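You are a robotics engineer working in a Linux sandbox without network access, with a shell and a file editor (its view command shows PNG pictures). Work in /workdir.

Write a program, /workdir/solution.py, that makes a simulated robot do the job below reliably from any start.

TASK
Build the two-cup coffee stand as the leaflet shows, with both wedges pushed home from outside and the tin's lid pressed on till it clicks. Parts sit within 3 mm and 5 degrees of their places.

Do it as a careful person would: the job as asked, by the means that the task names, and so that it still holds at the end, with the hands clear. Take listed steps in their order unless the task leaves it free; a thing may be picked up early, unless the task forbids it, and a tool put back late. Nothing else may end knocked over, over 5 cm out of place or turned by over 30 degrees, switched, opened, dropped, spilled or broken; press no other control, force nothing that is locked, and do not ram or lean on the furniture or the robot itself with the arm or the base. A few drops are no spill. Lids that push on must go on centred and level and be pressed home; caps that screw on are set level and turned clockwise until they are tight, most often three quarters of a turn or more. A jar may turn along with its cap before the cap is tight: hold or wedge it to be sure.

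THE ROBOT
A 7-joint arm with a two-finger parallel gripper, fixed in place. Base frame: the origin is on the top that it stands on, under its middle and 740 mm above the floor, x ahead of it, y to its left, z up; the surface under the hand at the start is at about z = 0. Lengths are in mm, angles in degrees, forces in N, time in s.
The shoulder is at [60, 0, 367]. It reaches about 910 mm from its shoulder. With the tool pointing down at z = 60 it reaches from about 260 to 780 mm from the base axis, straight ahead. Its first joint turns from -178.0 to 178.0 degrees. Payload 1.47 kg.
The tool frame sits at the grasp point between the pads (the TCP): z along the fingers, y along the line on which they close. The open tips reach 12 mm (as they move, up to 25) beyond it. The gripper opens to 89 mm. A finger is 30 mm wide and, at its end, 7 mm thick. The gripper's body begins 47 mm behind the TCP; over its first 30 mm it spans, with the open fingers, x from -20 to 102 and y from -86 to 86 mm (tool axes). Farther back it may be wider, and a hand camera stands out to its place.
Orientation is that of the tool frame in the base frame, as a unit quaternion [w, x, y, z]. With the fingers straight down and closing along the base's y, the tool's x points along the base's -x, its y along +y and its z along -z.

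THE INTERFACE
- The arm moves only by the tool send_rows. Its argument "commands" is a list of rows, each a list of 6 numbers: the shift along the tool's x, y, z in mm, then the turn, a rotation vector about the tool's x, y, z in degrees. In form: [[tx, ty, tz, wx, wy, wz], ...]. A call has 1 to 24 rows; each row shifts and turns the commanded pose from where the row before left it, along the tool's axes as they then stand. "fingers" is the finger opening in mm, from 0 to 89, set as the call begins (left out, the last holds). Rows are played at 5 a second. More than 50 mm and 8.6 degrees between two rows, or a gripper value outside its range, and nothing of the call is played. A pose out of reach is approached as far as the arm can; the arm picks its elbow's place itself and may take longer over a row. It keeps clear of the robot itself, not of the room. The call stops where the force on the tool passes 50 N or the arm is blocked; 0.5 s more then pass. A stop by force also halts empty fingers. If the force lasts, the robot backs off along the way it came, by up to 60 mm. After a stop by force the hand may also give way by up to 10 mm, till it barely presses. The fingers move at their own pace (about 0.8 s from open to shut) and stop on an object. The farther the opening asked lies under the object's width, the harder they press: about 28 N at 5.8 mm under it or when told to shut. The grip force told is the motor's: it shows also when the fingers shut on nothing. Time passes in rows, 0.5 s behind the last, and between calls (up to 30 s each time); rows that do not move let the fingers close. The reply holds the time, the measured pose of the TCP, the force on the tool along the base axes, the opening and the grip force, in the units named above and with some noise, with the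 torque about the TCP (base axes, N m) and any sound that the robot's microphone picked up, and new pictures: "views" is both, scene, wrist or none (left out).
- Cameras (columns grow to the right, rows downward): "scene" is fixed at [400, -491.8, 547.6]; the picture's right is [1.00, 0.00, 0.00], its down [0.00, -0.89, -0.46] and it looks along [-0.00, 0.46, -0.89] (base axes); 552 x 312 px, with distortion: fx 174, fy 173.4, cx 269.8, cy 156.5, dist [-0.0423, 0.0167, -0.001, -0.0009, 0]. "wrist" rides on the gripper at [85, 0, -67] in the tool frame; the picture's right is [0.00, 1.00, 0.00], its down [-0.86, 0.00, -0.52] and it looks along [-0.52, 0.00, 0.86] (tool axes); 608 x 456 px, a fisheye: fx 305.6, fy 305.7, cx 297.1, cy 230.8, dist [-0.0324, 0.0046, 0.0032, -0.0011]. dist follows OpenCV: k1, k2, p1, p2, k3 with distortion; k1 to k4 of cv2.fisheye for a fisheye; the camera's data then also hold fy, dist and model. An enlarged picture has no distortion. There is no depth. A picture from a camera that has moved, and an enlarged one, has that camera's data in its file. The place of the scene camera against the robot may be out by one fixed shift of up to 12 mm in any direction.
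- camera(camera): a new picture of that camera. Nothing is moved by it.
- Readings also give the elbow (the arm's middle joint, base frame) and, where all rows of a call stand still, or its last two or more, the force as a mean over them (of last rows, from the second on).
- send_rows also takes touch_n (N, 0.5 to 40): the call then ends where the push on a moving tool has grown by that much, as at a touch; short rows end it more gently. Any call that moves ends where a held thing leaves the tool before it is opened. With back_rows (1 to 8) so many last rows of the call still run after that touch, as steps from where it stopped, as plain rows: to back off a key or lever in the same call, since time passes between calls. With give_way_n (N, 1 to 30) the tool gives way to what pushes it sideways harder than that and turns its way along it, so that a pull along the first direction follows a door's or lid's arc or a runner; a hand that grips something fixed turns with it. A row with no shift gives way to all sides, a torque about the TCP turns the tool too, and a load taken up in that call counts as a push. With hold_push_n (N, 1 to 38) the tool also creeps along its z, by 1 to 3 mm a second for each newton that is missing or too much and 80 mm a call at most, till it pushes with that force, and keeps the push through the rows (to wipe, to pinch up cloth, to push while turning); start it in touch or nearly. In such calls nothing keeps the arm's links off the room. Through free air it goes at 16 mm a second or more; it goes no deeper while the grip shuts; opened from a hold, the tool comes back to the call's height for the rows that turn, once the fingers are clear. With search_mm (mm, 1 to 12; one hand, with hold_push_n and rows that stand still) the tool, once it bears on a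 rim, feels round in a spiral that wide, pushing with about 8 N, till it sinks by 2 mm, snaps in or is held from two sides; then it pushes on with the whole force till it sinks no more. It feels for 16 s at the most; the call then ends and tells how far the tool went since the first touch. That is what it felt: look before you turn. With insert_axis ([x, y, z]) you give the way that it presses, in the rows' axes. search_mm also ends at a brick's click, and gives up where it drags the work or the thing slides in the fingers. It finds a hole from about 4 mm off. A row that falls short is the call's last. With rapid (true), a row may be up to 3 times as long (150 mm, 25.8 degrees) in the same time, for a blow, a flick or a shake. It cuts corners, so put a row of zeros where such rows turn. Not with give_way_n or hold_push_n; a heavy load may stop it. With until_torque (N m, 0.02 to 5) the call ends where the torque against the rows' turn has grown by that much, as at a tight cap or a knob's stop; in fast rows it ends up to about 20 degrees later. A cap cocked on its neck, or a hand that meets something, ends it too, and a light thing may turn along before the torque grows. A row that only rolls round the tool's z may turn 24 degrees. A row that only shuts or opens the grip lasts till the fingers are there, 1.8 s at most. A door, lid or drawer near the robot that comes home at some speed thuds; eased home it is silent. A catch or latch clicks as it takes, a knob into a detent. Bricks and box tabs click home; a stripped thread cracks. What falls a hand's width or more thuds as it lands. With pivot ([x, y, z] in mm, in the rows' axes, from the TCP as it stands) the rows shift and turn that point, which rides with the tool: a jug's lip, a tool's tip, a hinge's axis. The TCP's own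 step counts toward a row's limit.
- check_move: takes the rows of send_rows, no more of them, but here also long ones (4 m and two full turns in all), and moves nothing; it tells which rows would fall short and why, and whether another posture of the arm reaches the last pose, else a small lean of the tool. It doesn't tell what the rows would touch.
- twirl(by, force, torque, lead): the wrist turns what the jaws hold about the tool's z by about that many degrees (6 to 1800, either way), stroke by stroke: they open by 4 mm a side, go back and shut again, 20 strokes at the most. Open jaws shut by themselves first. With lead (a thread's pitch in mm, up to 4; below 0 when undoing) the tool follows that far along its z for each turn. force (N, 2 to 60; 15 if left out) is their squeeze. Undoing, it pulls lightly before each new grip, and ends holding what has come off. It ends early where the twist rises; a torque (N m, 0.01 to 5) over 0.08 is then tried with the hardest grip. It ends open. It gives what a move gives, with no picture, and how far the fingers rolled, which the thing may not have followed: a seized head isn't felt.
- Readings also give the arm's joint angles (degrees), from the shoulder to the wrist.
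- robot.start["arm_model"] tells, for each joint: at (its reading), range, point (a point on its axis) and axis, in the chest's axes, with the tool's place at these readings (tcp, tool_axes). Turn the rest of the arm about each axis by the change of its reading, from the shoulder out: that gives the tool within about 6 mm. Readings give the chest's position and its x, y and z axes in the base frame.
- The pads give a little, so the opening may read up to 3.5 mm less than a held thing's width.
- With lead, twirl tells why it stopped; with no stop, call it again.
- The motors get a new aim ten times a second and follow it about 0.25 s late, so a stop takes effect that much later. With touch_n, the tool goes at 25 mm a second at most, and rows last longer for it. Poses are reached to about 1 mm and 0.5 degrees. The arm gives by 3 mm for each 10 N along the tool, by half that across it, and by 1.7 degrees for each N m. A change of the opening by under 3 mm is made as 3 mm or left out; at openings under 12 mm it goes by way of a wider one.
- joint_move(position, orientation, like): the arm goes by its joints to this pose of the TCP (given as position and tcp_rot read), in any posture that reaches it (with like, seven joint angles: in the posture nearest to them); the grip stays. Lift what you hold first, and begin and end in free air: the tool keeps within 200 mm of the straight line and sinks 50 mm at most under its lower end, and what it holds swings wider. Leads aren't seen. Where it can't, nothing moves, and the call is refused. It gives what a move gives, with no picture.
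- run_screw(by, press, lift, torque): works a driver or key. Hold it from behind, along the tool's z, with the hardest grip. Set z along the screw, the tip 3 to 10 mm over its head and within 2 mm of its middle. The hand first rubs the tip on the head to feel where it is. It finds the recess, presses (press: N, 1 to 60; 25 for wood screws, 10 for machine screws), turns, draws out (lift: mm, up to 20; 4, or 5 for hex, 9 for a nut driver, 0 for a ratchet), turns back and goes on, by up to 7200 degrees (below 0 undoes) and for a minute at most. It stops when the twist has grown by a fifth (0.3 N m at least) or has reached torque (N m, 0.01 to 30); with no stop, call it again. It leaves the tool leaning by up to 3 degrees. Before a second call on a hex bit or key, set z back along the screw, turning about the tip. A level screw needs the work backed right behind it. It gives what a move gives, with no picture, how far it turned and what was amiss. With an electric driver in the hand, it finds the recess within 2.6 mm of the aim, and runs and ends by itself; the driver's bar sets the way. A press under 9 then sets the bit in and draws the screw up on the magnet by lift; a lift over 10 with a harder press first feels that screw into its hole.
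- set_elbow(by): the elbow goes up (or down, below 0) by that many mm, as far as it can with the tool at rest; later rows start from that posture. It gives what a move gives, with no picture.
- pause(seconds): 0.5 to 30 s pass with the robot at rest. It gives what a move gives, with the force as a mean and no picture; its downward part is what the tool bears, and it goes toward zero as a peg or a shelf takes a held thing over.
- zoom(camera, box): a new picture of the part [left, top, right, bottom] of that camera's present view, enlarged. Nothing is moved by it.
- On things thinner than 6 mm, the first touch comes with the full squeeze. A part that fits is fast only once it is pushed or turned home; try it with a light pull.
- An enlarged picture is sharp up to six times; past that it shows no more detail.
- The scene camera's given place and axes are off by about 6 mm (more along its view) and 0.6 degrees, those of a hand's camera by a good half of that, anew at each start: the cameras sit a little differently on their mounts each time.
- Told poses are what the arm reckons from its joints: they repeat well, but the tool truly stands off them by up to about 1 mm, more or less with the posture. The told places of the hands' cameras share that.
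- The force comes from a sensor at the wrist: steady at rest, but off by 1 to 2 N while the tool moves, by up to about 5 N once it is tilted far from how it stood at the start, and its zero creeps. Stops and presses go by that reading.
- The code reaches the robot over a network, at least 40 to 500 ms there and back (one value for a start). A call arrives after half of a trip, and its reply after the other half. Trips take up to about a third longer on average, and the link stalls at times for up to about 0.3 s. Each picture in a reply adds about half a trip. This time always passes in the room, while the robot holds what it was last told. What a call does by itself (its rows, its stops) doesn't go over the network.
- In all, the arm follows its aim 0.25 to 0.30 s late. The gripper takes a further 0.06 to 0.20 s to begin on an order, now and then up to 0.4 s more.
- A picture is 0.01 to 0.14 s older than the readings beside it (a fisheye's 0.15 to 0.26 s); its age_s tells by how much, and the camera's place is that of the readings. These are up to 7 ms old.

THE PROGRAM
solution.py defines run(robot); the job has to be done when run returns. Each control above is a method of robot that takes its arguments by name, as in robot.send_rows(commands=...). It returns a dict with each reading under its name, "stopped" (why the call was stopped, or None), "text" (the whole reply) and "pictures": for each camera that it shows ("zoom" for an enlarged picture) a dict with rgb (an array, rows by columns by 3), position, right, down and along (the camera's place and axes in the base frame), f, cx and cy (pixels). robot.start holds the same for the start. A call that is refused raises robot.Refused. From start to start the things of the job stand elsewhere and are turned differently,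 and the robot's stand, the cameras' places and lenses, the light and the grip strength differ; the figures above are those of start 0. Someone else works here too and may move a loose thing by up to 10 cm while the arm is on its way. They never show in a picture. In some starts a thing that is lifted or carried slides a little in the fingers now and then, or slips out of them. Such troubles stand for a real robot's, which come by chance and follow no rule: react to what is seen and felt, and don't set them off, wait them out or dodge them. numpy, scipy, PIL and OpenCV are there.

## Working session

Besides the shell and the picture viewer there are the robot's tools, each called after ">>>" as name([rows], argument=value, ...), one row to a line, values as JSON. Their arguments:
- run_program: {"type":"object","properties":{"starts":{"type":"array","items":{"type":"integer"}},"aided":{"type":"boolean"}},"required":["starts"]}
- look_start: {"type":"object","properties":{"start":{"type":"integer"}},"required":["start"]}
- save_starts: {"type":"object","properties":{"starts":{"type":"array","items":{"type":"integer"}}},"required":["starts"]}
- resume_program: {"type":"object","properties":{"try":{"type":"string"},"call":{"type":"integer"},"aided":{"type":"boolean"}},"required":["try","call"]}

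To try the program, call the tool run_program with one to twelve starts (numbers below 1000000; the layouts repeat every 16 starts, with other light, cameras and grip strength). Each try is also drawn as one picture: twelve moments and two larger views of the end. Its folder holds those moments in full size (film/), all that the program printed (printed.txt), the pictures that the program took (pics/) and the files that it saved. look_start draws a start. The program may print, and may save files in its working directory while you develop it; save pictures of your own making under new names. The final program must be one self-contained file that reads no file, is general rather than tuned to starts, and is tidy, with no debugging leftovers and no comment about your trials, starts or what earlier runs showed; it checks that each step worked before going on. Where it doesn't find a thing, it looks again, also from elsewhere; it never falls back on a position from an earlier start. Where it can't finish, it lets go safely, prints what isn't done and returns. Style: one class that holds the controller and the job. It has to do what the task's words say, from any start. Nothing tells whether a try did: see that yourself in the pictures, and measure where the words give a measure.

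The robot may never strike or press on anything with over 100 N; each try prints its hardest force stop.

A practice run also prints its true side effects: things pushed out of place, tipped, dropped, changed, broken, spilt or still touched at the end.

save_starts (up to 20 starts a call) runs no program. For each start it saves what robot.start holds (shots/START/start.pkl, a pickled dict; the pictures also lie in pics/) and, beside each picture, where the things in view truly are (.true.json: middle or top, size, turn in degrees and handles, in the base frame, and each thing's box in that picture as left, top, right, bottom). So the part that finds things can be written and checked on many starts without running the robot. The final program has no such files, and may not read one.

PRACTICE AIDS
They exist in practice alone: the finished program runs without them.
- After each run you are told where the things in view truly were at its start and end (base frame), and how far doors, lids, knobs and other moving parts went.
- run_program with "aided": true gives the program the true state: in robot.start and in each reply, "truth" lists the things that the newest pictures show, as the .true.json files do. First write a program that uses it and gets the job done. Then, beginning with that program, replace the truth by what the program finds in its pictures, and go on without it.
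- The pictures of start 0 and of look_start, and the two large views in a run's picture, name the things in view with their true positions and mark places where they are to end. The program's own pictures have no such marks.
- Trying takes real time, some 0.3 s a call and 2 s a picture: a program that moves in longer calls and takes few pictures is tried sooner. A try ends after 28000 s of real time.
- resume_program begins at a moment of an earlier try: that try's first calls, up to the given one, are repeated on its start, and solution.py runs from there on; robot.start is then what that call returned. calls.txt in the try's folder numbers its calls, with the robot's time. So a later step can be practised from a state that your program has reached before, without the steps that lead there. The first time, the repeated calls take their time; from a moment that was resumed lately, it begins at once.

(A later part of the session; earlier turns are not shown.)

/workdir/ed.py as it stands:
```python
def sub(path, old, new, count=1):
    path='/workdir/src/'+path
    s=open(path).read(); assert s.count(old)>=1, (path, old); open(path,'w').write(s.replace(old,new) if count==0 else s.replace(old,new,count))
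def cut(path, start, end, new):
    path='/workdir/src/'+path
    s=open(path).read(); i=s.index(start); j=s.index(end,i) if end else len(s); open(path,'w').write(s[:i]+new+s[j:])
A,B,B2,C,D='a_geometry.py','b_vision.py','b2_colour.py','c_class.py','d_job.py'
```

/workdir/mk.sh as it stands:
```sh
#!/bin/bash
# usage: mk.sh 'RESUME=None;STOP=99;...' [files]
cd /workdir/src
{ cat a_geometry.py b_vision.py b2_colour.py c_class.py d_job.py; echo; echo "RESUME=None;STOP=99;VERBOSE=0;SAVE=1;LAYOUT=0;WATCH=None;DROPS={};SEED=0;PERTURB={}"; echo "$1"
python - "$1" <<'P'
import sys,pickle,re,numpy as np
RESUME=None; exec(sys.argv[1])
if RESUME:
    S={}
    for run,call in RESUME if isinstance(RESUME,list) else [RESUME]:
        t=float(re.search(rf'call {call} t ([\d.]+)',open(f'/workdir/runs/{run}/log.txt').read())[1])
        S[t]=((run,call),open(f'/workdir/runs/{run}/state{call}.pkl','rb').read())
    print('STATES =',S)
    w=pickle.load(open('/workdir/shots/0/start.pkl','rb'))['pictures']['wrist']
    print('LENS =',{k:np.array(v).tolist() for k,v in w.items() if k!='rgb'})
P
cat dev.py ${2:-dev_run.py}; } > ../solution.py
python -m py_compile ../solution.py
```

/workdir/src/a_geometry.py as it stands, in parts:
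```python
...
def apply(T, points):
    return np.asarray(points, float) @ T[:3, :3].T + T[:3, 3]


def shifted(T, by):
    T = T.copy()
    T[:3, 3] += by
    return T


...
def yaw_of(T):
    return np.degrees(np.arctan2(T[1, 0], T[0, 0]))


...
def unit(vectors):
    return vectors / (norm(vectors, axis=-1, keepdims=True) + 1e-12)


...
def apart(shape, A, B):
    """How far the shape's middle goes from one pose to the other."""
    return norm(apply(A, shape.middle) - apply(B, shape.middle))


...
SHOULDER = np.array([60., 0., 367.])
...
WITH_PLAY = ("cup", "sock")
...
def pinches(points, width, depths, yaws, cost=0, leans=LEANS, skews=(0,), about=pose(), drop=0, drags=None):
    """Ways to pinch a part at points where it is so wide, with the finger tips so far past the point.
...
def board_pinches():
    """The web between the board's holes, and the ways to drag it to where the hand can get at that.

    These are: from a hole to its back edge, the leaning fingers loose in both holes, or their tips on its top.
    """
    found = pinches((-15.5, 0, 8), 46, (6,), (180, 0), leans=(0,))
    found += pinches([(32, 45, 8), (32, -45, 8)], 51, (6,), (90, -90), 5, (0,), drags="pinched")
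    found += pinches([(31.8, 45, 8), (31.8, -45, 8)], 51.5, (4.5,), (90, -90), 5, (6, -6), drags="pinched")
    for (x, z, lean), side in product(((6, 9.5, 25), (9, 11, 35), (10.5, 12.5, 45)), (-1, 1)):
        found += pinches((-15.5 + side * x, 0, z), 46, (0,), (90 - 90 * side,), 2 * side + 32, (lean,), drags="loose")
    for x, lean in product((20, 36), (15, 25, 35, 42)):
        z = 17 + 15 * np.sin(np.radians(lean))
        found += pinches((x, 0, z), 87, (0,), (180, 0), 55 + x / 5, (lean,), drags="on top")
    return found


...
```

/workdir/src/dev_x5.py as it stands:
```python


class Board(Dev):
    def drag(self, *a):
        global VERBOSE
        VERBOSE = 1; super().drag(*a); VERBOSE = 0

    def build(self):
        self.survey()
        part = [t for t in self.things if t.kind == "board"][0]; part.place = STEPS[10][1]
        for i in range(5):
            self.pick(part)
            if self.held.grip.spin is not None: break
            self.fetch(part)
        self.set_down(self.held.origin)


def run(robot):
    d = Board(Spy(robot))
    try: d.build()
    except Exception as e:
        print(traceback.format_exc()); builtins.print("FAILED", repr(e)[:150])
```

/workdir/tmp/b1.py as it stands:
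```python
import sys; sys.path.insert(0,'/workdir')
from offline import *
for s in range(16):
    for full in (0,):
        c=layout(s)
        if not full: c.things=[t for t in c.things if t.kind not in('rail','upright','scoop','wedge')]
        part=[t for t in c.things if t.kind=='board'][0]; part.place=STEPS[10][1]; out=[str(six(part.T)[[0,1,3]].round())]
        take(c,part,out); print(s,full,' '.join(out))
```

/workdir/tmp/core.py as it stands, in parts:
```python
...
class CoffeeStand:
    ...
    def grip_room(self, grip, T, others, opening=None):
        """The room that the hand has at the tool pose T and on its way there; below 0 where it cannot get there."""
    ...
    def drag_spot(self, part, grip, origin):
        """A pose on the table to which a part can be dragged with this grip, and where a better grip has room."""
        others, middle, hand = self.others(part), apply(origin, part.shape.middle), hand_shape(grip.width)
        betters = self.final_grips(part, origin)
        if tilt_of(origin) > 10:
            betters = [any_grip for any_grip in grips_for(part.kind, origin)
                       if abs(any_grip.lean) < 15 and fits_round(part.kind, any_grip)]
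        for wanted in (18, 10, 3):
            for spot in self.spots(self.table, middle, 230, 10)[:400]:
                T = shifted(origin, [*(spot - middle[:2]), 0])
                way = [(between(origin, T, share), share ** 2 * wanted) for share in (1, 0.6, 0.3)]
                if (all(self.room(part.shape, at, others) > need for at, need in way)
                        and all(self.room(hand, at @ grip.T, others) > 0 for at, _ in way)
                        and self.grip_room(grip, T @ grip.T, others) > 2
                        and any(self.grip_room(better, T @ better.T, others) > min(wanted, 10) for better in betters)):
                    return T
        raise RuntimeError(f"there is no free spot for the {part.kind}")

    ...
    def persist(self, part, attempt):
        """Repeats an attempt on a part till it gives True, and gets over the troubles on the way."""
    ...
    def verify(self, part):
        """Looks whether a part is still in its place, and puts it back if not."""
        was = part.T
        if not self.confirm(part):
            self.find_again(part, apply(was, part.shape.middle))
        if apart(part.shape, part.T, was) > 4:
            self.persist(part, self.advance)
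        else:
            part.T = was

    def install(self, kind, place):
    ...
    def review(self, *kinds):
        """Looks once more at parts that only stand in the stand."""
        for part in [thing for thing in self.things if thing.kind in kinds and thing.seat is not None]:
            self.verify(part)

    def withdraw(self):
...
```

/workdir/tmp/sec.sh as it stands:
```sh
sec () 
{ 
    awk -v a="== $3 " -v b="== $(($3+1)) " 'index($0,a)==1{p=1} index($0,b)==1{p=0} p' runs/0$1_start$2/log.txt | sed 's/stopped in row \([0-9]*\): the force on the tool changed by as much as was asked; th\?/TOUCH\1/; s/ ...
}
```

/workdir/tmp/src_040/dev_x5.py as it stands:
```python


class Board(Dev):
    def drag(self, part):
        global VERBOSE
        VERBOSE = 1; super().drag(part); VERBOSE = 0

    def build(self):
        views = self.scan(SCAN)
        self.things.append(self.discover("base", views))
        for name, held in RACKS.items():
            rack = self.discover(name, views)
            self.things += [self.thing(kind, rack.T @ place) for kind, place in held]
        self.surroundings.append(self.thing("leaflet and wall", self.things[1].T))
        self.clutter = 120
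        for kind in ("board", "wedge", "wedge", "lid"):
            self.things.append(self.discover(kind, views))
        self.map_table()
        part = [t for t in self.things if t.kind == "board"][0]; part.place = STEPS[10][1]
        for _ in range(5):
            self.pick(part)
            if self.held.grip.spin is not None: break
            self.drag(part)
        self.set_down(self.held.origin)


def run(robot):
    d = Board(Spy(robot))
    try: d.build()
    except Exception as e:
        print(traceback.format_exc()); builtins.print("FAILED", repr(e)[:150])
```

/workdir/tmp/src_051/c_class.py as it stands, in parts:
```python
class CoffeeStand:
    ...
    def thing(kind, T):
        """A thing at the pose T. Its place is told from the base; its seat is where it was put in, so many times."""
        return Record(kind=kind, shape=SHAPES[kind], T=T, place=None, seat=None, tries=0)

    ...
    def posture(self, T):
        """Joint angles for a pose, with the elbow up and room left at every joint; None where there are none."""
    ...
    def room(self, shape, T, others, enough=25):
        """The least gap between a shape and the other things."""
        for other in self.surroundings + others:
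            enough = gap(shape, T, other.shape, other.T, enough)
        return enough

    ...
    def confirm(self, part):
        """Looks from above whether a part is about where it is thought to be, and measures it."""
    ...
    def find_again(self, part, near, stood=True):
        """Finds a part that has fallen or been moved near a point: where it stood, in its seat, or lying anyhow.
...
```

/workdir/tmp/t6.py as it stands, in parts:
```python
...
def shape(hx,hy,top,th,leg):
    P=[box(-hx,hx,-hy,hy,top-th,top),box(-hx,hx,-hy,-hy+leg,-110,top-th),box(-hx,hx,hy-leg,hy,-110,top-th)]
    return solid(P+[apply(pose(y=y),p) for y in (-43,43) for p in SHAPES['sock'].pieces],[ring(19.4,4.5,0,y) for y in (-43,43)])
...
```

View /workdir/tmp/a.png

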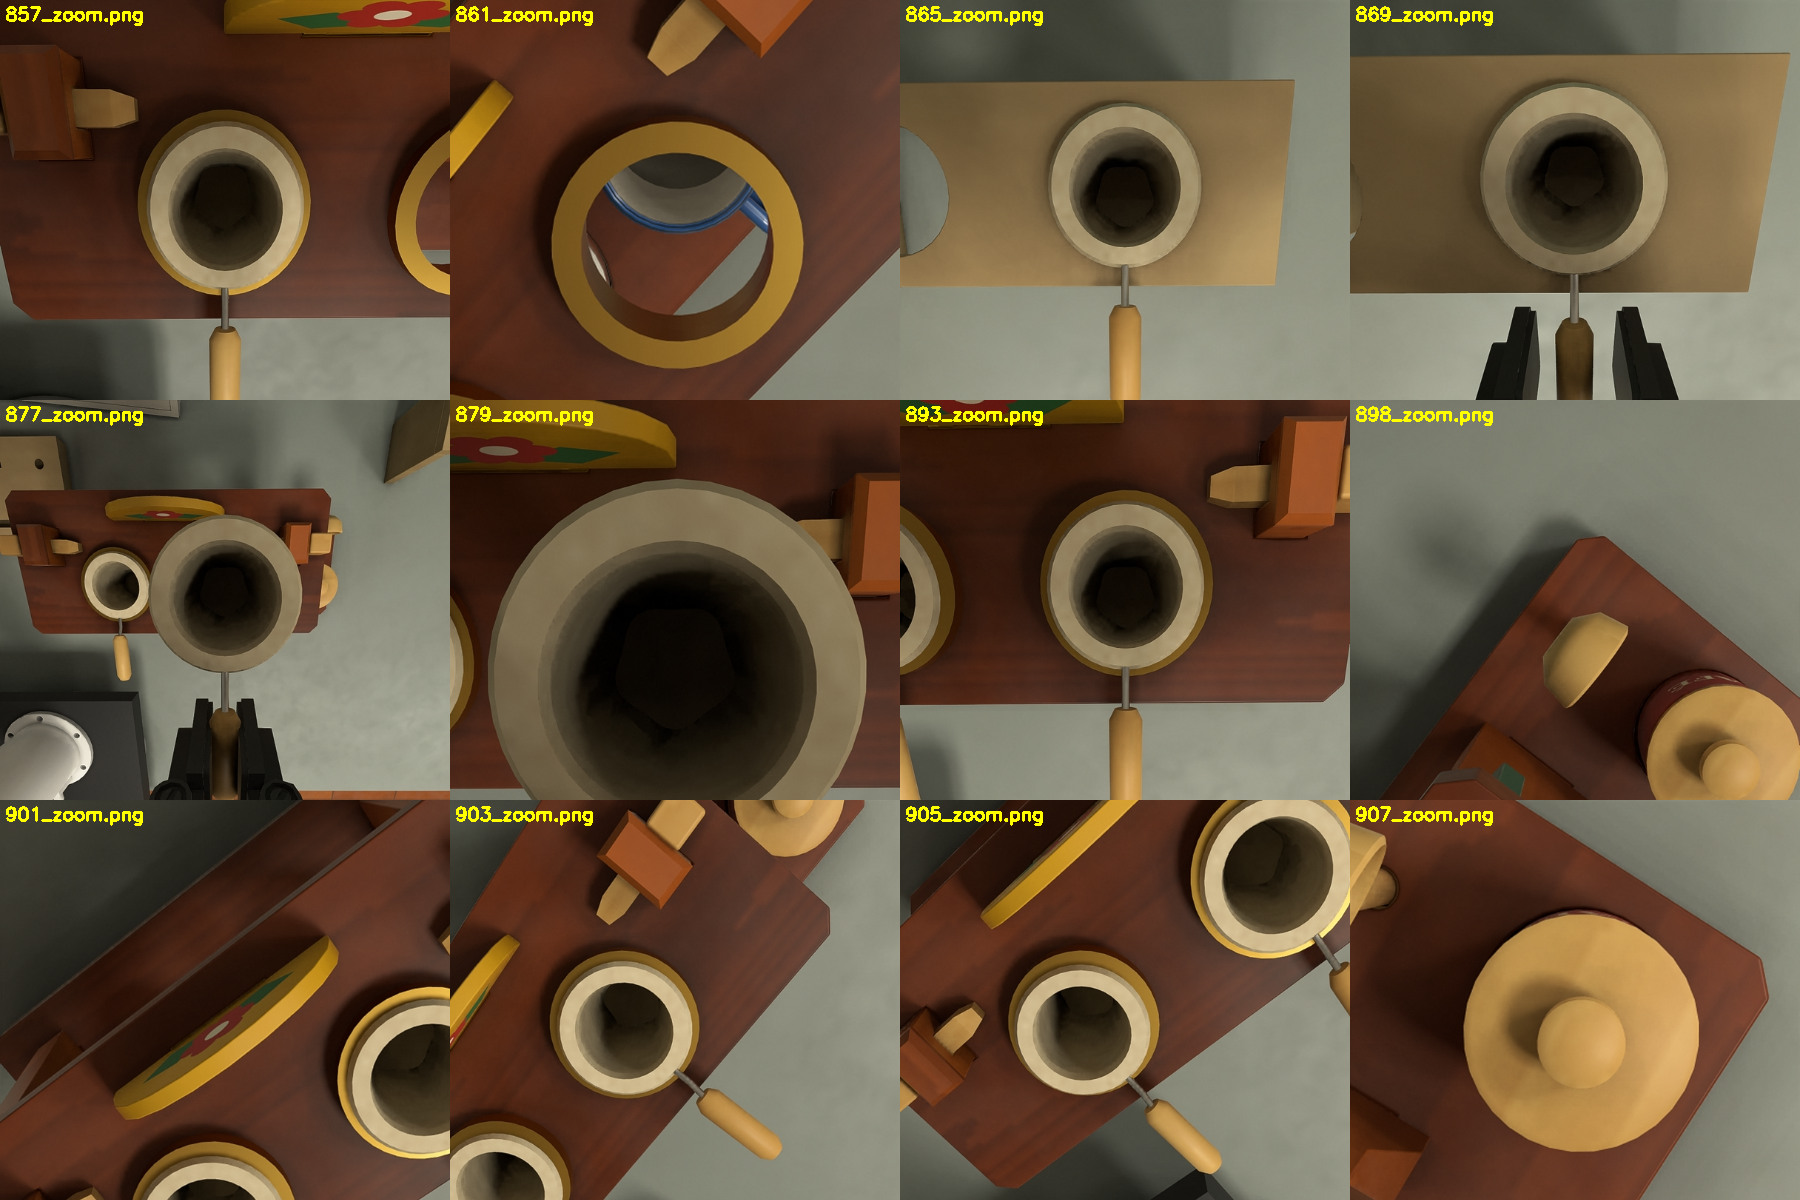

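```bash
cd /workdir && source tmp/sec.sh; sec 54 54 8 70 170 | sed -n 14,62p; sed -n 296,368p src/a_geometry.py
```

```text
 #365 t614.6 joint {} p[327.5, -316.8, 472.8] F[0.1, 0.3, -1.1] w17.9/27.8 
 #366 t616.7 {} p[327.9, -316.4, 284.6] F[-0.1, -0.1, -1.3] w17.9/27.7 
 #367 t618.5 {} p[327.7, -316.2, 372.4] F[-0.1, -0.1, -1.5] w17.9/27.7 
 #368 t620.6 joint {} p[196.1, -378.8, 371.6] F[-0.1, 0.0, -1.2] w17.9/27.8 
 #369 t623.1 {} p[195.0, -379.6, 284.4] F[0.0, -0.8, -1.3] w17.9/27.6 
 v78 held upright 0.89 0.89 at [ 203.6 -378.7 88.6 0.2 0. 0.3] d [ 0. 0.1 -0. 0.3 -0.1 -0. ]
 #371 t625.2 {} p[194.9, -379.4, 372.3] F[0.1, -0.1, -1.1] w17.9/28.3 
 #372 t626.5 joint {} p[328.6, -316.1, 372.3] F[0.3, -0.1, -1.4] w17.9/28.1 
 #373 t628.1 {} p[327.6, -316.0, 284.4] F[0.2, 0.2, -1.1] w17.9/28.4 
 #374 t630.4 {'touch_n': 4} p[327.5, -316.2, 254.2] F[-0.2, -0.1, -1.5] w17.9/27.4 
 v79 base ok 0.95 at [ 314.7 -251.1 27.8 -0. 0. 0. ] d [0.2 0. 0. 0. 0. 0. ]
 #376 t632.0 {'touch_n': 6} p[327.6, -316.3, 249.5] F[0.0, -0.3, -1.3] w17.9/28.2 
 #377 t633.2 {'touch_n': 6} p[328.0, -316.5, 246.2] F[0.1, -0.2, -1.3] w17.9/27.4 
 #378 t634.5 {'touch_n': 6} p[328.0, -316.3, 243.8] F[-0.2, 0.0, -1.2] w17.9/27.7 
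 #379 t635.6 {'touch_n': 6} p[328.0, -316.5, 242.3] F[0.3, 0.2, -1.5] w17.9/28.2 
 #380 t638.5 {'touch_n': 4} p[328.0, -316.8, 228.3] F[-0.4, 0.2, 0.1] w17.9/27.6 TOUCH11 
 before press [ 0.34 -0.18 4.33 -0.07 -0.04 0.18]
 #381 t640.5 {'touch_n': 10} p[327.7, -316.9, 228.2] F[-0.3, 0.5, 0.5] w17.9/28.0 TOUCH6 
TROUBLE 381 640.5 the upright does not go home
 #382 t643.5 {'touch_n': 15} p[327.5, -317.1, 278.4] F[-0.3, -0.5, -1.5] w17.9/27.9 
 #383 t645.1 {} p[327.8, -316.4, 372.4] F[0.4, -0.4, -1.6] w17.9/28.6 
 #384 t647.1 joint {} p[315.5, -252.2, 472.0] F[0.5, 0.0, -1.2] w17.9/28.2 
 v80 base ok 0.92 at [ 314.1 -251. 27.8 -0. 0. 0. ] d [-0.6 0.1 0. 0. 0. -0. ]
 #386 t650.5 joint {} p[328.2, -316.0, 372.0] F[-0.2, 0.2, -1.0] w17.9/27.2 
 #387 t652.1 {} p[328.0, -315.6, 284.5] F[0.2, -0.3, -1.3] w17.9/27.9 
 #388 t653.9 {} p[327.7, -316.1, 372.1] F[0.4, -0.5, -1.7] w17.9/27.6 
 #389 t656.0 joint {} p[195.7, -379.1, 372.3] F[-0.1, -0.3, -1.5] w17.9/27.6 
 #390 t658.4 {} p[194.8, -378.8, 284.8] F[-0.2, -0.1, -1.3] w17.9/27.8 
 v81 held upright 0.54 0.85 at [ 203.3 -379.7 83. -0.1 0.2 -0.1] d [ 0.6 5.3 -0. 0.1 -0. 0.1]
 #392 t661.2 {} p[194.5, -378.7, 377.4] F[0.0, 0.2, -1.6] w17.9/27.5 
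 #393 t663.4 joint {} p[326.4, -316.8, 378.1] F[0.4, -0.2, -1.1] w17.9/27.2 
 #394 t665.8 {} p[327.1, -316.5, 290.9] F[-0.1, -0.2, -1.7] w17.9/27.8 
 #395 t668.1 {'touch_n': 4} p[327.3, -315.9, 259.8] F[0.1, -0.5, -1.3] w17.9/27.6 
 v82 base ok 0.95 at [ 314.8 -251.1 27.8 -0. 0. 0. ] d [0.1 0. 0. 0. 0. 0. ]
 #397 t669.7 {'touch_n': 6} p[327.7, -316.5, 254.4] F[0.3, -0.3, -1.0] w17.9/27.9 
 #398 t670.9 {'touch_n': 6} p[327.6, -315.1, 251.1] F[-0.1, -0.5, -1.3] w17.9/27.6 
 #399 t672.0 {'touch_n': 6} p[327.7, -315.7, 249.6] F[0.2, -0.4, -1.2] w17.9/27.8 
 #400 t673.2 {'touch_n': 6} p[327.6, -315.8, 247.2] F[0.2, -0.2, -1.3] w17.9/27.5 
 #401 t676.5 {'touch_n': 4} p[327.7, -315.5, 228.0] F[0.1, -0.4, -1.4] w17.9/28.4 
 before press [-0.08 0.12 -1.31 -0.05 0.16 -0.08]
 #402 t678.3 {'touch_n': 10} p[327.9, -315.9, 228.1] F[0.1, 0.3, 0.2] w17.9/28.3 TOUCH6 
 after press [-0.29 0.53 -1.22 -0.05 0.27 0.15]
 #403 t680.3 {'fingers': 21.0} p[327.7, -316.0, 228.1] F[0.4, -0.2, 0.0] w20.8/0.0 
 #404 t681.7 {'fingers': 25.0} p[327.7, -316.0, 228.1] F[0.3, 0.0, 0.0] w24.4/0.0 
 #405 t683.3 {} p[327.6, -316.1, 252.6] F[0.1, -0.2, -0.3] w24.8/0.1 
 #406 t685.0 {'fingers': 34.0} p[327.6, -316.0, 252.4] F[0.3, 0.1, -0.2] w33.5/0.1 
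 #407 t686.4 {} p[327.4, -315.1, 308.4] F[0.1, -0.2, -0.5] w33.5/0.0 
 v83 upright ok 0.93 at [ 333.8 -315.8 27.2 -0.1 1. 0. ] d [-3. 0.3 -0.6 0. 1. -0.1]
 SEATED upright [-3. 0.3 -0.6 0. 1. -0.1] nominal [-2.95 0.3 -0.64] []
                               box(315, 330, -1100, 400, -12, 800)], step=20),
}
FINGERTIPS = fingertips_shape()
ROUND = ("dish", "tin", "lid", "collar")
FLAT = ("base", "board", "parts rack", "sock rack")
LOOSE = ("board", "lid", "tin", "cup", "cup", "dish", "dish", "collar", "collar", "wedge", "wedge")

# The turns that are tried when a kind is measured near where it is thought to lie.
TURNS = {**dict.fromkeys(ROUND, (0,)), **dict.fromkeys(("cup", "sock"), (0, 4, -4, 8, -8)),
         "wedge": (0, 8, -8, 16, -16), "board": np.arange(-10.5, 10.6, 1.5)}

BASE_TOP = 27.8
SHOULDER = np.array([60., 0., 367.])

# The points of the table over which the camera looks for things.
SCAN = [(270, y) for y in (150, -100, -350, -600)]

# The racks and what they hold, seen from the rack.
RACKS = {
    "full parts rack": [("parts rack", pose()), ("rail", pose()),
                        ("scoop", pose(70, -112, -7)), ("crest", pose(70, -40, 12.5)),
                        ("upright", pose(65, 35, 10.5)), ("upright", pose(65, 100, 10.5))],
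    "full sock rack": [("sock rack", pose()), ("sock", pose(y=-43)), ("sock", pose(y=43))],
}
SHAPES.update({rack: solid([apply(T, piece) for kind, T in held for piece in SHAPES[kind].pieces])
               for rack, held in RACKS.items()})

# Each part's kind and its place, seen from the middle of the base's top, in the leaflet's order.
STEPS = [
    ("dish", pose(-18, 80, -3.3)), ("dish", pose(-18, -10, -3.3)),
    ("cup", pose(-18, 80, -0.2)), ("cup", pose(-18, -10, -0.2)),
    ("tin", pose(-24, -126, -8)),
    ("scoop", pose(40, -126, -18)), ("lid", pose(-24, -126, 48)),
    ("upright", pose(22, -65, 0)), ("upright", pose(22, 135, 0)),
    ("rail", pose(38, 35, 113.5)),
    ("board", pose(-2.5, 35, 161.5)),
    ("wedge", pose(12.9, 144, 175.5, -90)), ("wedge", pose(12.9, -74, 175.5, 90)),
    ("crest", pose(36, 35, 175.5)),
    ("collar", pose(-18, 80, 163.5)), ("collar", pose(-18, -10, 163.5)),
    ("sock", pose(-18, 80, 184.5)), ("sock", pose(-18, -10, 184.5)),
]

# What each kind goes into, if not the base.
HOLDERS = {"cup": "dish", "lid": "tin", "wedge": "upright", "crest": "board", "collar": "board", "sock": "collar"}
WITH_PLAY = ("cup", "sock")

# The turns with which a kind fits its seat. One that fell may go in askew first, to be taken anew from there.
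SPINS = {**dict.fromkeys((*ROUND, "scoop"), range(0, 360, 30)), **dict.fromkeys(("rail", "crest"), (0, 180)),
         "sock": (0, 20, -20, 40, -40)}
FRONTED = ("scoop", "sock")

# How a kind goes in: from what height over its seat, below what height nothing can catch it any more, the height of
# its leading end in its own axes, the push that sends it home, and how far the hand may lean then.
FITS = {kind: Record(**dict(zip(("depth", "inside", "lead", "push", "lean"), values))) for kind, values in {
    "dish": (3.5, 1.8, 0, 4, 8),
    "cup": (12, 5, 0, 4, 33),
    "tin": (8, 5, 0, 8, 33),
    "scoop": (18, 14, 0, 6, 68),
    "lid": (6, 4.5, 0, 38, 8),
    "upright": (16, 11, -16, 10, 68),
    "rail": (48, 15, 10, 10, 100),
    "board": (42, 30, 0, 10, 8),
    "wedge": (2, 0, 0, 3, 8),
    "crest": (12, 8, -12, 10, 68),
    "collar": (12, 2.5, 0, 10, 8),
    "sock": (92, 10, 0, 4, 68),
}.items()}

# Where a part that catches is tried next, beside its seat. The rail's ends are out of sight while it is held.
SEARCH = [(0, 0), (0, 0), *ring(0.8, 0, sides=6)[:, :2], *ring(1.6, 0, sides=10)[:, :2]]
RAIL_SEARCH = SEARCH + [(0, side * y) for y in range(3, 14, 2) for side in (-1, 1)]
```

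```bash
cd /workdir && python - <<'E'
from ed import *
sub(A,'''    found += pinches([(32, 45, 8), (32, -45, 8)], 51, (6,), (90, -90), 5, (0,), drags="pinched")
    found += pinches([(31.8, 45, 8), (31.8, -45, 8)], 51.5, (4.5,), (90, -90), 5, (6, -6), drags="pinched")
''','''    for lean in (0, 6, -6, 12, -12):
        wider, depth = abs(lean) / 12, 6 - abs(lean) / 4
        points = [(32 - wider / 2, y, 8) for y in (45, -45)]
        found += pinches(points, 51 + wider, (depth,), (90, -90), 5, (lean,), drags="pinched")
''')
sub(D,'''                if (all(self.room(part.shape, at, others) > need for at, need in way)
                        and all(self.room(hand, at @ grip.T, others) > 0 for at, _ in way)
                        and self.grip_room(grip, T @ grip.T, others) > 2
                        and any(self.grip_room(better, T @ better.T, others) > min(wanted, 10) for better in betters)):
                    return T
''','''                nearer = shifted(T, [*6 * unit(SHOULDER[:2] - spot), 0])
                if (all(self.room(part.shape, at, others) > need for at, need in way)
                        and all(self.room(hand, at @ grip.T, others) > 0 for at, _ in way)
                        and self.grip_room(grip, T @ grip.T, others) > 2
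                        and any(self.grip_room(better, T @ better.T, others) > min(wanted, 10)
                                and self.posture(nearer @ better.T) is not None for better in betters)):
                    return T
''')
sub(D,'''        """Looks whether a part is still in its place, and puts it back if not."""
        was = part.T
        if not self.confirm(part):
            self.find_again(part, apply(was, part.shape.middle))
        if apart(part.shape, part.T, was) > 4:
            self.persist(part, self.advance)
        else:
            part.T = was
''','''        """Tells whether a part is still in its place, with any handle to the front, and puts it back if not."""
        was = part.T
        if not self.confirm(part):
            self.find_again(part, apply(was, part.shape.middle))
        askew = part.kind in WITH_PLAY and abs(yaw_of(inv(part.seat) @ part.T)) > 3.5
        if askew or apart(part.shape, part.T, was) > 4:
            self.persist(part, self.advance)
            return False
        part.T = was
        return True
''')
sub(D,'''        """Looks once more at parts that only stand in the stand."""
        for part in [thing for thing in self.things if thing.kind in kinds and thing.seat is not None]:
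            self.verify(part)
''','''        """Looks once more at parts that only stand in the stand, and again after one had to be put back."""
        parts = [thing for thing in self.things if thing.kind in kinds and thing.seat is not None]
        for _ in range(3):
            if all([self.verify(part) for part in parts]):
                return
''')
E
python tmp/b1.py; sed -n 60,330p src/c_class.py
```

```text
0 0 [226.  75. -13.] board[#2 l0 r25->250,150 0s]
1 0 [200.  83.   9.] board[#16 l12 r12->260,140 0s]
2 0 [206.  70.  -2.] board[#7 l6 r12->270,120 0s]
3 0 [234. 112. -15.] board[#2 l0 r25->250,150 0s]
4 0 [241.  97.   4.] board[#2 l0 r25->270,120 0s]
5 0 [217. 198. -25.] board[#2 l0 r25->230,230 1s]
6 0 [217.  67.   6.] board[#16 l12 r25->260,140 0s]
7 0 [220.  80. -17.] board[#2 l0 r25->250,170 0s]
8 0 [255. 139. -10.]
9 0 [220. 111.  18.] board[#8 l6 r25->250,150 2s]
10 0 [250. 107.  11.] board[#4 l0 r16->250,150 0s]
11 0 [247. 101.   7.] board[#4 l0 r22->260,140 0s]
12 0 [219. 123. -18.] board[#2 l0 r25->250,170 0s]
13 0 [216. 112.  -8.] board[#2 l0 r25->260,130 0s]
14 0 [221. 117.  11.] board[#2 l0 r15->250,150 0s]
15 0 [207. 125.   2.] board[#2 l0 r10->240,160 0s]
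            joints = np.clip(joints + step * min(1, 20 / np.abs(step).max()), low, high)
            if np.abs(step).max() < 0.2:
                break
        roomy = (np.minimum(joints - low, high - joints) > [10, 10, 10, 6, 60, 10, 12]).all()
        unfolded = norm((points[5] - SHOULDER)[:2]) > 145 and joints[3] > 44
        return joints if roomy and unfolded and norm(error) < 2 else None

    def within_reach(self, T):
        """The pose, moved to or from the shoulder as far as the arm needs, and turned a little if need be."""
        outward = unit((T[:3, 3] - SHOULDER) * [1, 1, 0])
        if norm((T[:3, 3] - SHOULDER)[:2]) > 450:
            outward = -outward
        for turn in (0, 15, -15):
            for way in range(0, 200, 30 if turn else 15):
                near = shifted(turned(T, pose(*T[:3, 3]), turn), way * outward)
                if self.posture(near) is not None:
                    return near
        return None

    def room(self, shape, T, others, enough=25):
        """The least gap between a shape and the other things."""
        for other in self.surroundings + others:
            enough = gap(shape, T, other.shape, other.T, enough)
        return enough

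    def others(self, part):
        return [thing for thing in self.things if thing is not part]

    # ------------------------------------------------------------ moves

    def note(self, reply):
        w, x, y, z = reply["tcp_rot"]
        self.tool = rotated(Rotation.from_quat([x, y, z, w]), reply["position"])
        self.width = reply["gripper_width"]
        self.reply = reply
        self.sounds.append(reply.get("heard"))

    def send(self, rows, **options):
        self.note(self.robot.send_rows(commands=rows, **options))
        self.carry_along()

    def carry_along(self):
        """Keeps the held part's pose up to date, and notices when it has left the fingers."""
        if self.held:
            self.held.part.T = self.tool @ self.held.T
            if self.width < self.held.width - max(2.5, 0.3 * self.held.width):
                part = self.held.part
                part.T, self.held, self.aim = self.held.origin, None, self.tool
                raise RuntimeError(f"the {part.kind} slipped out of the fingers")

    def move(self, goal, touch=None, pace=40):
        """Moves straight to the goal, with touch only till the push has grown by so much. True if it got there."""
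        start, rows = self.aim, rows_along(self.aim, goal, pace) + [[0.0] * 6]
        for first in range(0, len(rows), 24):
            self.send(rows[first:first + 24], **({"touch_n": touch} if touch else {}))
            if self.reply["stopped"] or norm(self.tool[:3, 3] - goal[:3, 3]) > 6 and first + 24 >= len(rows):
                way = goal[:3, 3] - start[:3, 3]
                self.aim = between(start, goal, np.clip((self.tool - start)[:3, 3] @ way / (way @ way + 1e-9), 0, 1))
                if norm((self.aim - self.tool)[:3, 3]) > 3:
                    self.aim = self.tool
                return False
        self.aim = goal
        return True

    def go(self, goal, touch=None, pace=40):
        """A move through what should be free air."""
        start = self.aim
        if goal is None:
            raise RuntimeError("a pose is out of reach")
        if not self.move(goal, touch, pace):
            reason = self.reply["stopped"] or "out of reach"
            self.move(between(self.aim, start, min(1, 15 / (norm((start - self.aim)[:3, 3]) + 1e-9))))
            raise RuntimeError(f"a move ended early: {reason}")

    def feasible(self, rows):
        return "fall short" not in self.robot.check_move(commands=rows)["text"]

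    def fingers(self, opening):
        self.send([[0.0] * 6] * 2, fingers=float(np.clip(opening, 0, 89)))

    def hang(self, T):
        """How far the hand and what it holds reach below the TCP."""
        points = hand_shape(20).corners
        if self.held:
            points = np.vstack([points, apply(self.held.T, self.held.part.shape.corners)])
        return T[2, 3] - apply(T, points)[:, 2].min()

    def travel(self, goal):
        """Goes to a pose in free air, over everything that stands near the way."""
        if goal is None:
            raise RuntimeError("a pose is out of reach")
        start, way, height = self.aim[:2, 3], (goal - self.aim)[:2, 3], self.clutter
        for thing in self.others(self.held and self.held.part):
            middle = apply(thing.T, thing.shape.middle)[:2]
            nearest = start + way * np.clip((middle - start) @ way / (way @ way + 1e-9), 0, 1)
            if norm(middle - nearest) < 170 + thing.shape.radius:
                height = max(height, highest(thing.shape, thing.T))
        height += 35 + max(self.hang(self.aim), self.hang(goal))
        up, over = (self.within_reach(raised(T, max(0, height - T[2, 3]))) for T in (self.aim, goal))
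        if up is not None and up[2, 3] > self.aim[2, 3] + 1:
            self.go(up)
        self.swing(over)
        if norm(over - goal) > 0.01:
            self.go(goal)

    def swing(self, goal, tries=2):
        """Goes by the joints; where the arm finds no way, in two halves."""
        joints = None if goal is None else self.posture(goal)
        if joints is None:
            raise RuntimeError("a pose is out of reach")
        x, y, z, w = Rotation.from_matrix(goal[:3, :3]).as_quat()
        try:
            self.note(self.robot.joint_move(position=goal[:3, 3].tolist(), orientation=[w, x, y, z],
                                            like=joints.tolist()))
        except self.robot.Refused as refusal:
            if norm((goal - self.aim)[:3, 3]) < 250 and self.feasible(rows_along(self.aim, goal, 150)):
                self.go(goal, pace=30)
                return
            if not tries:
                raise RuntimeError(f"the arm finds no way: {refusal}") from None
            half = self.forward((joints + self.reply["joint angles"]) / 2)[0]
            half = self.within_reach(raised(half, max(0, min(goal[2, 3], self.aim[2, 3]) - half[2, 3])))
            if half is not None:
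                self.swing(half, tries - 1)
            self.swing(goal, tries - 1)
            return
        self.aim = self.tool if self.reply["stopped"] else goal
        self.carry_along()
        if self.reply["stopped"]:
            raise RuntimeError(f"a move ended early: {self.reply['stopped']}")

    # ------------------------------------------------------------ looking

    def snap(self, centre=None, radius=None):
        """A picture of the wrist camera: the whole, or enlarged to show so much round a point."""
        if centre is None:
            picture = self.robot.camera(camera="wrist")["pictures"]["wrist"]
        else:
            camera = self.tool @ self.mount @ twist(self.camera_error)
            height, width = self.fisheye["rgb"].shape[:2]
            half = np.clip(self.fisheye["f"] * np.arctan(radius / norm(centre - camera[:3, 3])), 30, 200)
            u, v = np.clip(project(self.fisheye, camera, centre), half, [width - 1 - half, height - 1 - half])
            corners = [int(u - half), int(v - half), int(u + half), int(v + half)]
            picture = self.robot.zoom(camera="wrist", box=corners)["pictures"]["zoom"]
        told = camera_pose(picture)
        return Record(lens=picture, rgb=picture["rgb"], log=np.log(picture["rgb"].astype(np.float32) + 25), told=told,
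                      camera=told @ twist(self.camera_error), width=self.width,
                      tool=told @ inv(self.mount) if self.calibrated else self.tool)

    def close_up(self, part, margin=8):
        return self.snap(apply(part.T, part.shape.middle), part.shape.radius + margin)

    def viewpoint(self, point, yaw, lean, distance):
        """The tool's pose that shows a point from so far, a little over the picture's middle."""
        T = pointing_down(yaw, lean)
        sight = (T @ self.mount)[:3, :3] @ [0, -0.17, 0.985]
        return shifted(T, point - distance * sight - apply(T, self.mount[:3, 3]))

    def lookout(self, point, side=0):
        """The tool's pose that has the camera high over a point, with side more to one side; None if out of reach."""
        offset = point - SHOULDER
        bearing, reach = np.degrees(np.arctan2(offset[1], offset[0])), norm(offset[:2])
        lean = np.interp(reach, [150, 450, 800], [10, -15, -40]) if not side else np.interp(reach, [500, 800], [0, -20])
        goal = self.viewpoint(point, bearing + 180 + side, lean, 330)
        for height in (260, 300, 340):
            T = self.within_reach(raised(goal, max(0, height + self.hang(goal) - goal[2, 3])))
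            if T is not None and self.room(hand_shape(89), T, [], 15) >= 15:
                return T
        return None

    def views_of(self, point, radius):
        """Enlarged pictures of what lies round a point, from two sides that show it."""
        def screened(goal):
            eye = apply(goal, self.mount[:3, 3])
            near = point + 20 * unit(eye - point)
            return any(hidden(apply(inv(thing.T), [near]), apply(inv(thing.T), eye), planes, 0)[0]
                       for thing in self.surroundings + self.things for planes in thing.shape.planes)

        views, goals = [], [self.lookout(point, side) for side in (40, -40, 100, -100, 0, 150, -150)]
        for goal in sorted((goal for goal in goals if goal is not None), key=screened)[:2]:
            self.travel(goal)
            views.append(self.snap(point, radius))
        return views

    def blockers(self, part, view):
        hand = hand_shape(round(view.width + (2 if self.held else 0)), False)
        return [(hand, view.tool, 1.5)] + [(other.shape, other.T, 0.7) for other in self.others(part)]

    def fit(self, part, T, views, frame, spread, doubts=(1.5, 1, 0.7, 0.5, 0.35, 0.3), finger_views=()):
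        """Moves a pose till the part's edges lie on those of the views; gives it and how well they then match.

        The pose changes in the axes of frame, in each of its six ways by about spread at most.
        With views of the open fingers, the camera's place on the hand is fitted too.
        """
        start, change, error, calibrate = T, np.zeros(6), self.camera_error.copy(), bool(finger_views)
        stiffness = 1 / np.maximum(np.r_[spread, np.array([8, 8, 8, 1, 1, 1]) * calibrate], 1e-4) ** 2
        for turn, doubt in enumerate(doubts):
            if turn % 3 == 0:
                outlines = [(view, 1, *outline(part.shape, T, view, self.blockers(part, view))) for view in views]
                outlines += [(view, 0, *outline(FINGERTIPS, view.tool, view, [])) for view in finger_views]
            slopes, offsets, strengths, weights = [], [], [], []
            for view, moves, points, across, along in outlines:
                if len(points) < 25:
                    continue
                at = T if moves else view.tool
                points, across, along = apply(at, points), across @ at[:3, :3].T, along @ at[:3, :3].T
                offset, strength = edge_offsets(view, points, across, along, doubt)
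                slopes.append(np.hstack([moves * levers(points, across, frame), -levers(points, across, view.camera)]))
                offsets.append(offset)
                strengths.append(strength)
                weights.append(np.full(len(points), (400 if moves else 1200) / len(points)))
            if not slopes:
                return start, 0.0
            slopes, offsets, strengths, weights = map(np.concatenate, (slopes, offsets, strengths, weights))
            weights *= strengths / (strengths + 0.1) * np.exp(-0.5 * (offsets / doubt) ** 2)
            step = np.zeros(12)
            for _ in range(4):
                trust = weights / (1 + ((offsets - slopes @ step) / (0.5 * doubt)) ** 2)
                step = np.linalg.solve(slopes.T @ (slopes * trust[:, None]) + np.diag(stiffness),
                                       slopes.T @ (trust * offsets) - stiffness * np.r_[change, error * calibrate])
            change += step[:6]
            T = frame @ twist(change) @ inv(frame) @ start
            if calibrate:
                self.camera_error = error = error + step[6:]
                for view in [*views, *finger_views]:
                    view.camera = view.told @ twist(error)
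        matched = np.clip(strengths / 0.045 - 1, 0, 1) * (np.abs(offsets - slopes @ step) < 0.4)
        return T, evenly(slopes[:, [0, 1, 5]]) @ matched

    def search(self, part, views, seeds, frame, reach, step=1, colour=None):
        """The poses of a part that lies like one of the seeds, but shifted in frame's xy plane; the likeliest first."""
        steps, middle, found = np.arange(-reach, reach + 0.1, step), apply(seeds[0], part.shape.middle), []
        shifts = grid(steps, steps, 0)[:, :2]
        sights = [(view, self.blockers(part, view) if step < 2 else [],
                   *edge_maps(view, norm(middle - view.camera[:3, 3]) / view.lens["f"] / step, colour))
                  for view in views]
        for T in seeds:
            scores = np.mean([edge_scores(part.shape, T, *sight, frame, shifts) for sight in sights], axis=0)
            scores -= 0.03 * norm(shifts, axis=1) / reach
            for rank in range(2):
                best = scores.argmax()
                found.append((scores[best] - 0.03 * rank, shifted(T, frame[:3, :2] @ shifts[best])))
                scores[norm(shifts - shifts[best], axis=1) < 2.5 * step] = -1
        return [T for _, T in sorted(found, key=lambda pair: -pair[0])]

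    def measure(self, part, view, reach=0, turns=(0,), spread=(3, 3, 0, 0, 0, 3), frame=None, least=0.42):
        """Updates a part's pose from a view, searching so far round it. False if its edges are not there."""
        frame = pose(*apply(part.T, part.shape.middle)) if frame is None else frame
        seeds = [turned(part.T, frame, turn) for turn in turns]
        starts = self.search(part, [view], seeds, frame, reach)[:3 + len(seeds)] if reach else []
        fits = [self.fit(part, T, [view], frame, spread) for T in [part.T] + starts]
        T, score = max(fits, key=lambda fit: fit[1] + 0.02 * (fit is fits[0]))
        self.last_fit = Record(T=T, share=score)
        if score < least:
            return False
        part.T = T
        return True

    def calibrate(self):
        """Finds how the camera truly sits on the hand, from views of the fingers and of the base all round."""
        base, views, finger_views = self.base, [], []
        offset = base.T[:3, 3] - SHOULDER
        bearing = np.degrees(np.arctan2(offset[1], offset[0]))
        for side, lean, distance in ((-125, -20, 330), (-50, 0, 350), (15, 20, 380), (115, -15, 340)):
            goal = self.within_reach(self.viewpoint(base.T[:3, 3], bearing + 180 + side, lean, distance))
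            if goal is None:
                continue
            self.travel(goal)
            self.fingers(89)
            views += [self.snap(apply(base.T, [0, y, 0]), 112) for y in (-80, 80)]
            finger_views.append(self.snap())
```

```bash
cd /workdir && ./mk.sh 'SAVE=0' dev_x5.py
```

```text
(no output)
```

>>> run_program(starts=[1,6,18])

```text
start 1: the program ran to its end; ended at 255 s after 143 calls; force stops 0; side effects: none; picture: runs/063_start1/film.png
truly, at the start (base frame, mm): drip dish middle [321.0, -502.0, 8.0], turned -84.0 degrees; enamel cup middle [95.0, -457.0, 29.0], turned -95.0 degrees; stand upright middle [440.0, 195.0, 116.0], turned -90.0 degrees; locking wedge middle [150.0, -154.0, 12.0], turned -82.0 degrees; brass collar middle [113.0, -679.0, 11.0], turned -62.0 degrees; flannel coffee sock middle [433.0, -542.0, 72.0], turned -90.0 degrees; drip dish middle [324.0, -641.0, 8.0], turned -82.0 degrees; enamel cup middle [222.0, -508.0, 29.0], turned -97.0 degrees; stand upright middle [440.0, 130.0, 116.0], turned -90.0 degrees; locking wedge middle [196.0, -317.0, 12.0], turned 74.0 degrees; brass collar middle [225.0, -610.0, 11.0], turned -79.0 degrees; flannel coffee sock middle [433.0, -628.0, 72.0], turned -90.0 degrees; name rail middle [375.0, 95.0, 36.0], turned -90.0 degrees; stand top board middle [200.0, 83.0, 7.0], turned -81.0 degrees; painted crest middle [445.0, 55.0, 42.0], turned -90.0 degrees; wooden coffee scoop middle [448.0, -17.0, 62.0], turned -90.0 degrees
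truly, at the end (base frame, mm): drip dish middle [321.0, -502.0, 8.0], turned -84.0 degrees; enamel cup middle [95.0, -457.0, 29.0], turned -95.0 degrees; stand upright middle [440.0, 195.0, 116.0], turned -90.0 degrees; locking wedge middle [150.0, -154.0, 12.0], turned -82.0 degrees; brass collar middle [113.0, -679.0, 11.0], turned -62.0 degrees; flannel coffee sock middle [433.0, -542.0, 72.0], turned -90.0 degrees; drip dish middle [324.0, -641.0, 8.0], turned -82.0 degrees; enamel cup middle [222.0, -508.0, 29.0], turned -97.0 degrees; stand upright middle [440.0, 130.0, 116.0], turned -90.0 degrees; locking wedge middle [196.0, -317.0, 12.0], turned 74.0 degrees; brass collar middle [225.0, -610.0, 11.0], turned -79.0 degrees; flannel coffee sock middle [433.0, -628.0, 72.0], turned -90.0 degrees; name rail middle [375.0, 95.0, 36.0], turned -90.0 degrees; stand top board middle [253.0, 150.0, 7.0], turned -79.0 degrees; painted crest middle [445.0, 55.0, 42.0], turned -90.0 degrees; wooden coffee scoop middle [448.0, -17.0, 62.0], turned -90.0 degrees

start 6: the program ran to its end; ended at 173 s after 115 calls; force stops 0; side effects: none; picture: runs/063_start6/film.png
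truly, at the start (base frame, mm): drip dish middle [288.0, -476.0, 8.0], turned -95.0 degrees; enamel cup middle [179.0, -472.0, 29.0], turned -117.0 degrees; stand upright middle [440.0, 195.0, 116.0], turned -90.0 degrees; locking wedge middle [212.0, -118.0, 12.0], turned -92.0 degrees; brass collar middle [221.0, -719.0, 11.0], turned -117.0 degrees; flannel coffee sock middle [433.0, -542.0, 72.0], turned -90.0 degrees; drip dish middle [266.0, -607.0, 8.0], turned -76.0 degrees; enamel cup middle [163.0, -602.0, 29.0], turned -73.0 degrees; stand upright middle [440.0, 130.0, 116.0], turned -90.0 degrees; locking wedge middle [136.0, -248.0, 12.0], turned 98.0 degrees; brass collar middle [311.0, -712.0, 11.0], turned -81.0 degrees; flannel coffee sock middle [433.0, -628.0, 72.0], turned -90.0 degrees; name rail middle [375.0, 95.0, 36.0], turned -90.0 degrees; stand top board middle [217.0, 67.0, 7.0], turned -84.0 degrees; painted crest middle [445.0, 55.0, 42.0], turned -90.0 degrees; wooden coffee scoop middle [448.0, -17.0, 62.0], turned -90.0 degrees
truly, at the end (base frame, mm): drip dish middle [288.0, -476.0, 8.0], turned -95.0 degrees; enamel cup middle [179.0, -472.0, 29.0], turned -117.0 degrees; stand upright middle [440.0, 195.0, 116.0], turned -90.0 degrees; locking wedge middle [212.0, -118.0, 12.0], turned -92.0 degrees; brass collar middle [221.0, -719.0, 11.0], turned -117.0 degrees; flannel coffee sock middle [433.0, -542.0, 72.0], turned -90.0 degrees; drip dish middle [266.0, -607.0, 8.0], turned -76.0 degrees; enamel cup middle [163.0, -602.0, 29.0], turned -73.0 degrees; stand upright middle [440.0, 130.0, 116.0], turned -90.0 degrees; locking wedge middle [136.0, -248.0, 12.0], turned 98.0 degrees; brass collar middle [311.0, -712.0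, 11.0], turned -81.0 degrees; flannel coffee sock middle [433.0, -628.0, 72.0], turned -90.0 degrees; name rail middle [375.0, 95.0, 36.0], turned -90.0 degrees; stand top board middle [262.0, 140.0, 7.0], turned -83.0 degrees; painted crest middle [445.0, 55.0, 42.0], turned -90.0 degrees; wooden coffee scoop middle [448.0, -17.0, 62.0], turned -90.0 degrees

start 18: the program ran to its end; ended at 176 s after 115 calls; force stops 0; side effects: none; picture: runs/063_start18/film.png
truly, at the start (base frame, mm): drip dish middle [293.0, -504.0, 8.0], turned -81.0 degrees; enamel cup middle [82.0, -439.0, 29.0], turned -86.0 degrees; stand upright middle [440.0, 195.0, 116.0], turned -90.0 degrees; locking wedge middle [88.0, -182.0, 12.0], turned -57.0 degrees; brass collar middle [157.0, -723.0, 11.0], turned -81.0 degrees; flannel coffee sock middle [433.0, -542.0, 72.0], turned -90.0 degrees; drip dish middle [300.0, -629.0, 8.0], turned -81.0 degrees; enamel cup middle [141.0, -593.0, 29.0], turned -113.0 degrees; stand upright middle [440.0, 130.0, 116.0], turned -90.0 degrees; locking wedge middle [200.0, -306.0, 12.0], turned 86.0 degrees; brass collar middle [270.0, -722.0, 11.0], turned -87.0 degrees; flannel coffee sock middle [433.0, -628.0, 72.0], turned -90.0 degrees; name rail middle [375.0, 95.0, 36.0], turned -90.0 degrees; stand top board middle [206.0, 70.0, 7.0], turned -92.0 degrees; painted crest middle [445.0, 55.0, 42.0], turned -90.0 degrees; wooden coffee scoop middle [448.0, -17.0, 62.0], turned -90.0 degrees
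truly, at the end (base frame, mm): drip dish middle [293.0, -504.0, 8.0], turned -81.0 degrees; enamel cup middle [82.0, -439.0, 29.0], turned -86.0 degrees; stand upright middle [440.0, 195.0, 116.0], turned -90.0 degrees; locking wedge middle [88.0, -182.0, 12.0], turned -57.0 degrees; brass collar middle [157.0, -723.0, 11.0], turned -81.0 degrees; flannel coffee sock middle [433.0, -542.0, 72.0], turned -90.0 degrees; drip dish middle [300.0, -629.0, 8.0], turned -81.0 degrees; enamel cup middle [141.0, -593.0, 29.0], turned -113.0 degrees; stand upright middle [440.0, 130.0, 116.0], turned -90.0 degrees; locking wedge middle [200.0, -306.0, 12.0], turned 86.0 degrees; brass collar middle [270.0, -722.0, 11.0], turned -87.0 degrees; flannel coffee sock middle [433.0, -628.0, 72.0], turned -90.0 degrees; name rail middle [375.0, 95.0, 36.0], turned -90.0 degrees; stand top board middle [269.0, 119.0, 7.0], turned -92.0 degrees; painted crest middle [445.0, 55.0, 42.0], turned -90.0 degrees; wooden coffee scoop middle [448.0, -17.0, 62.0], turned -90.0 degrees
```

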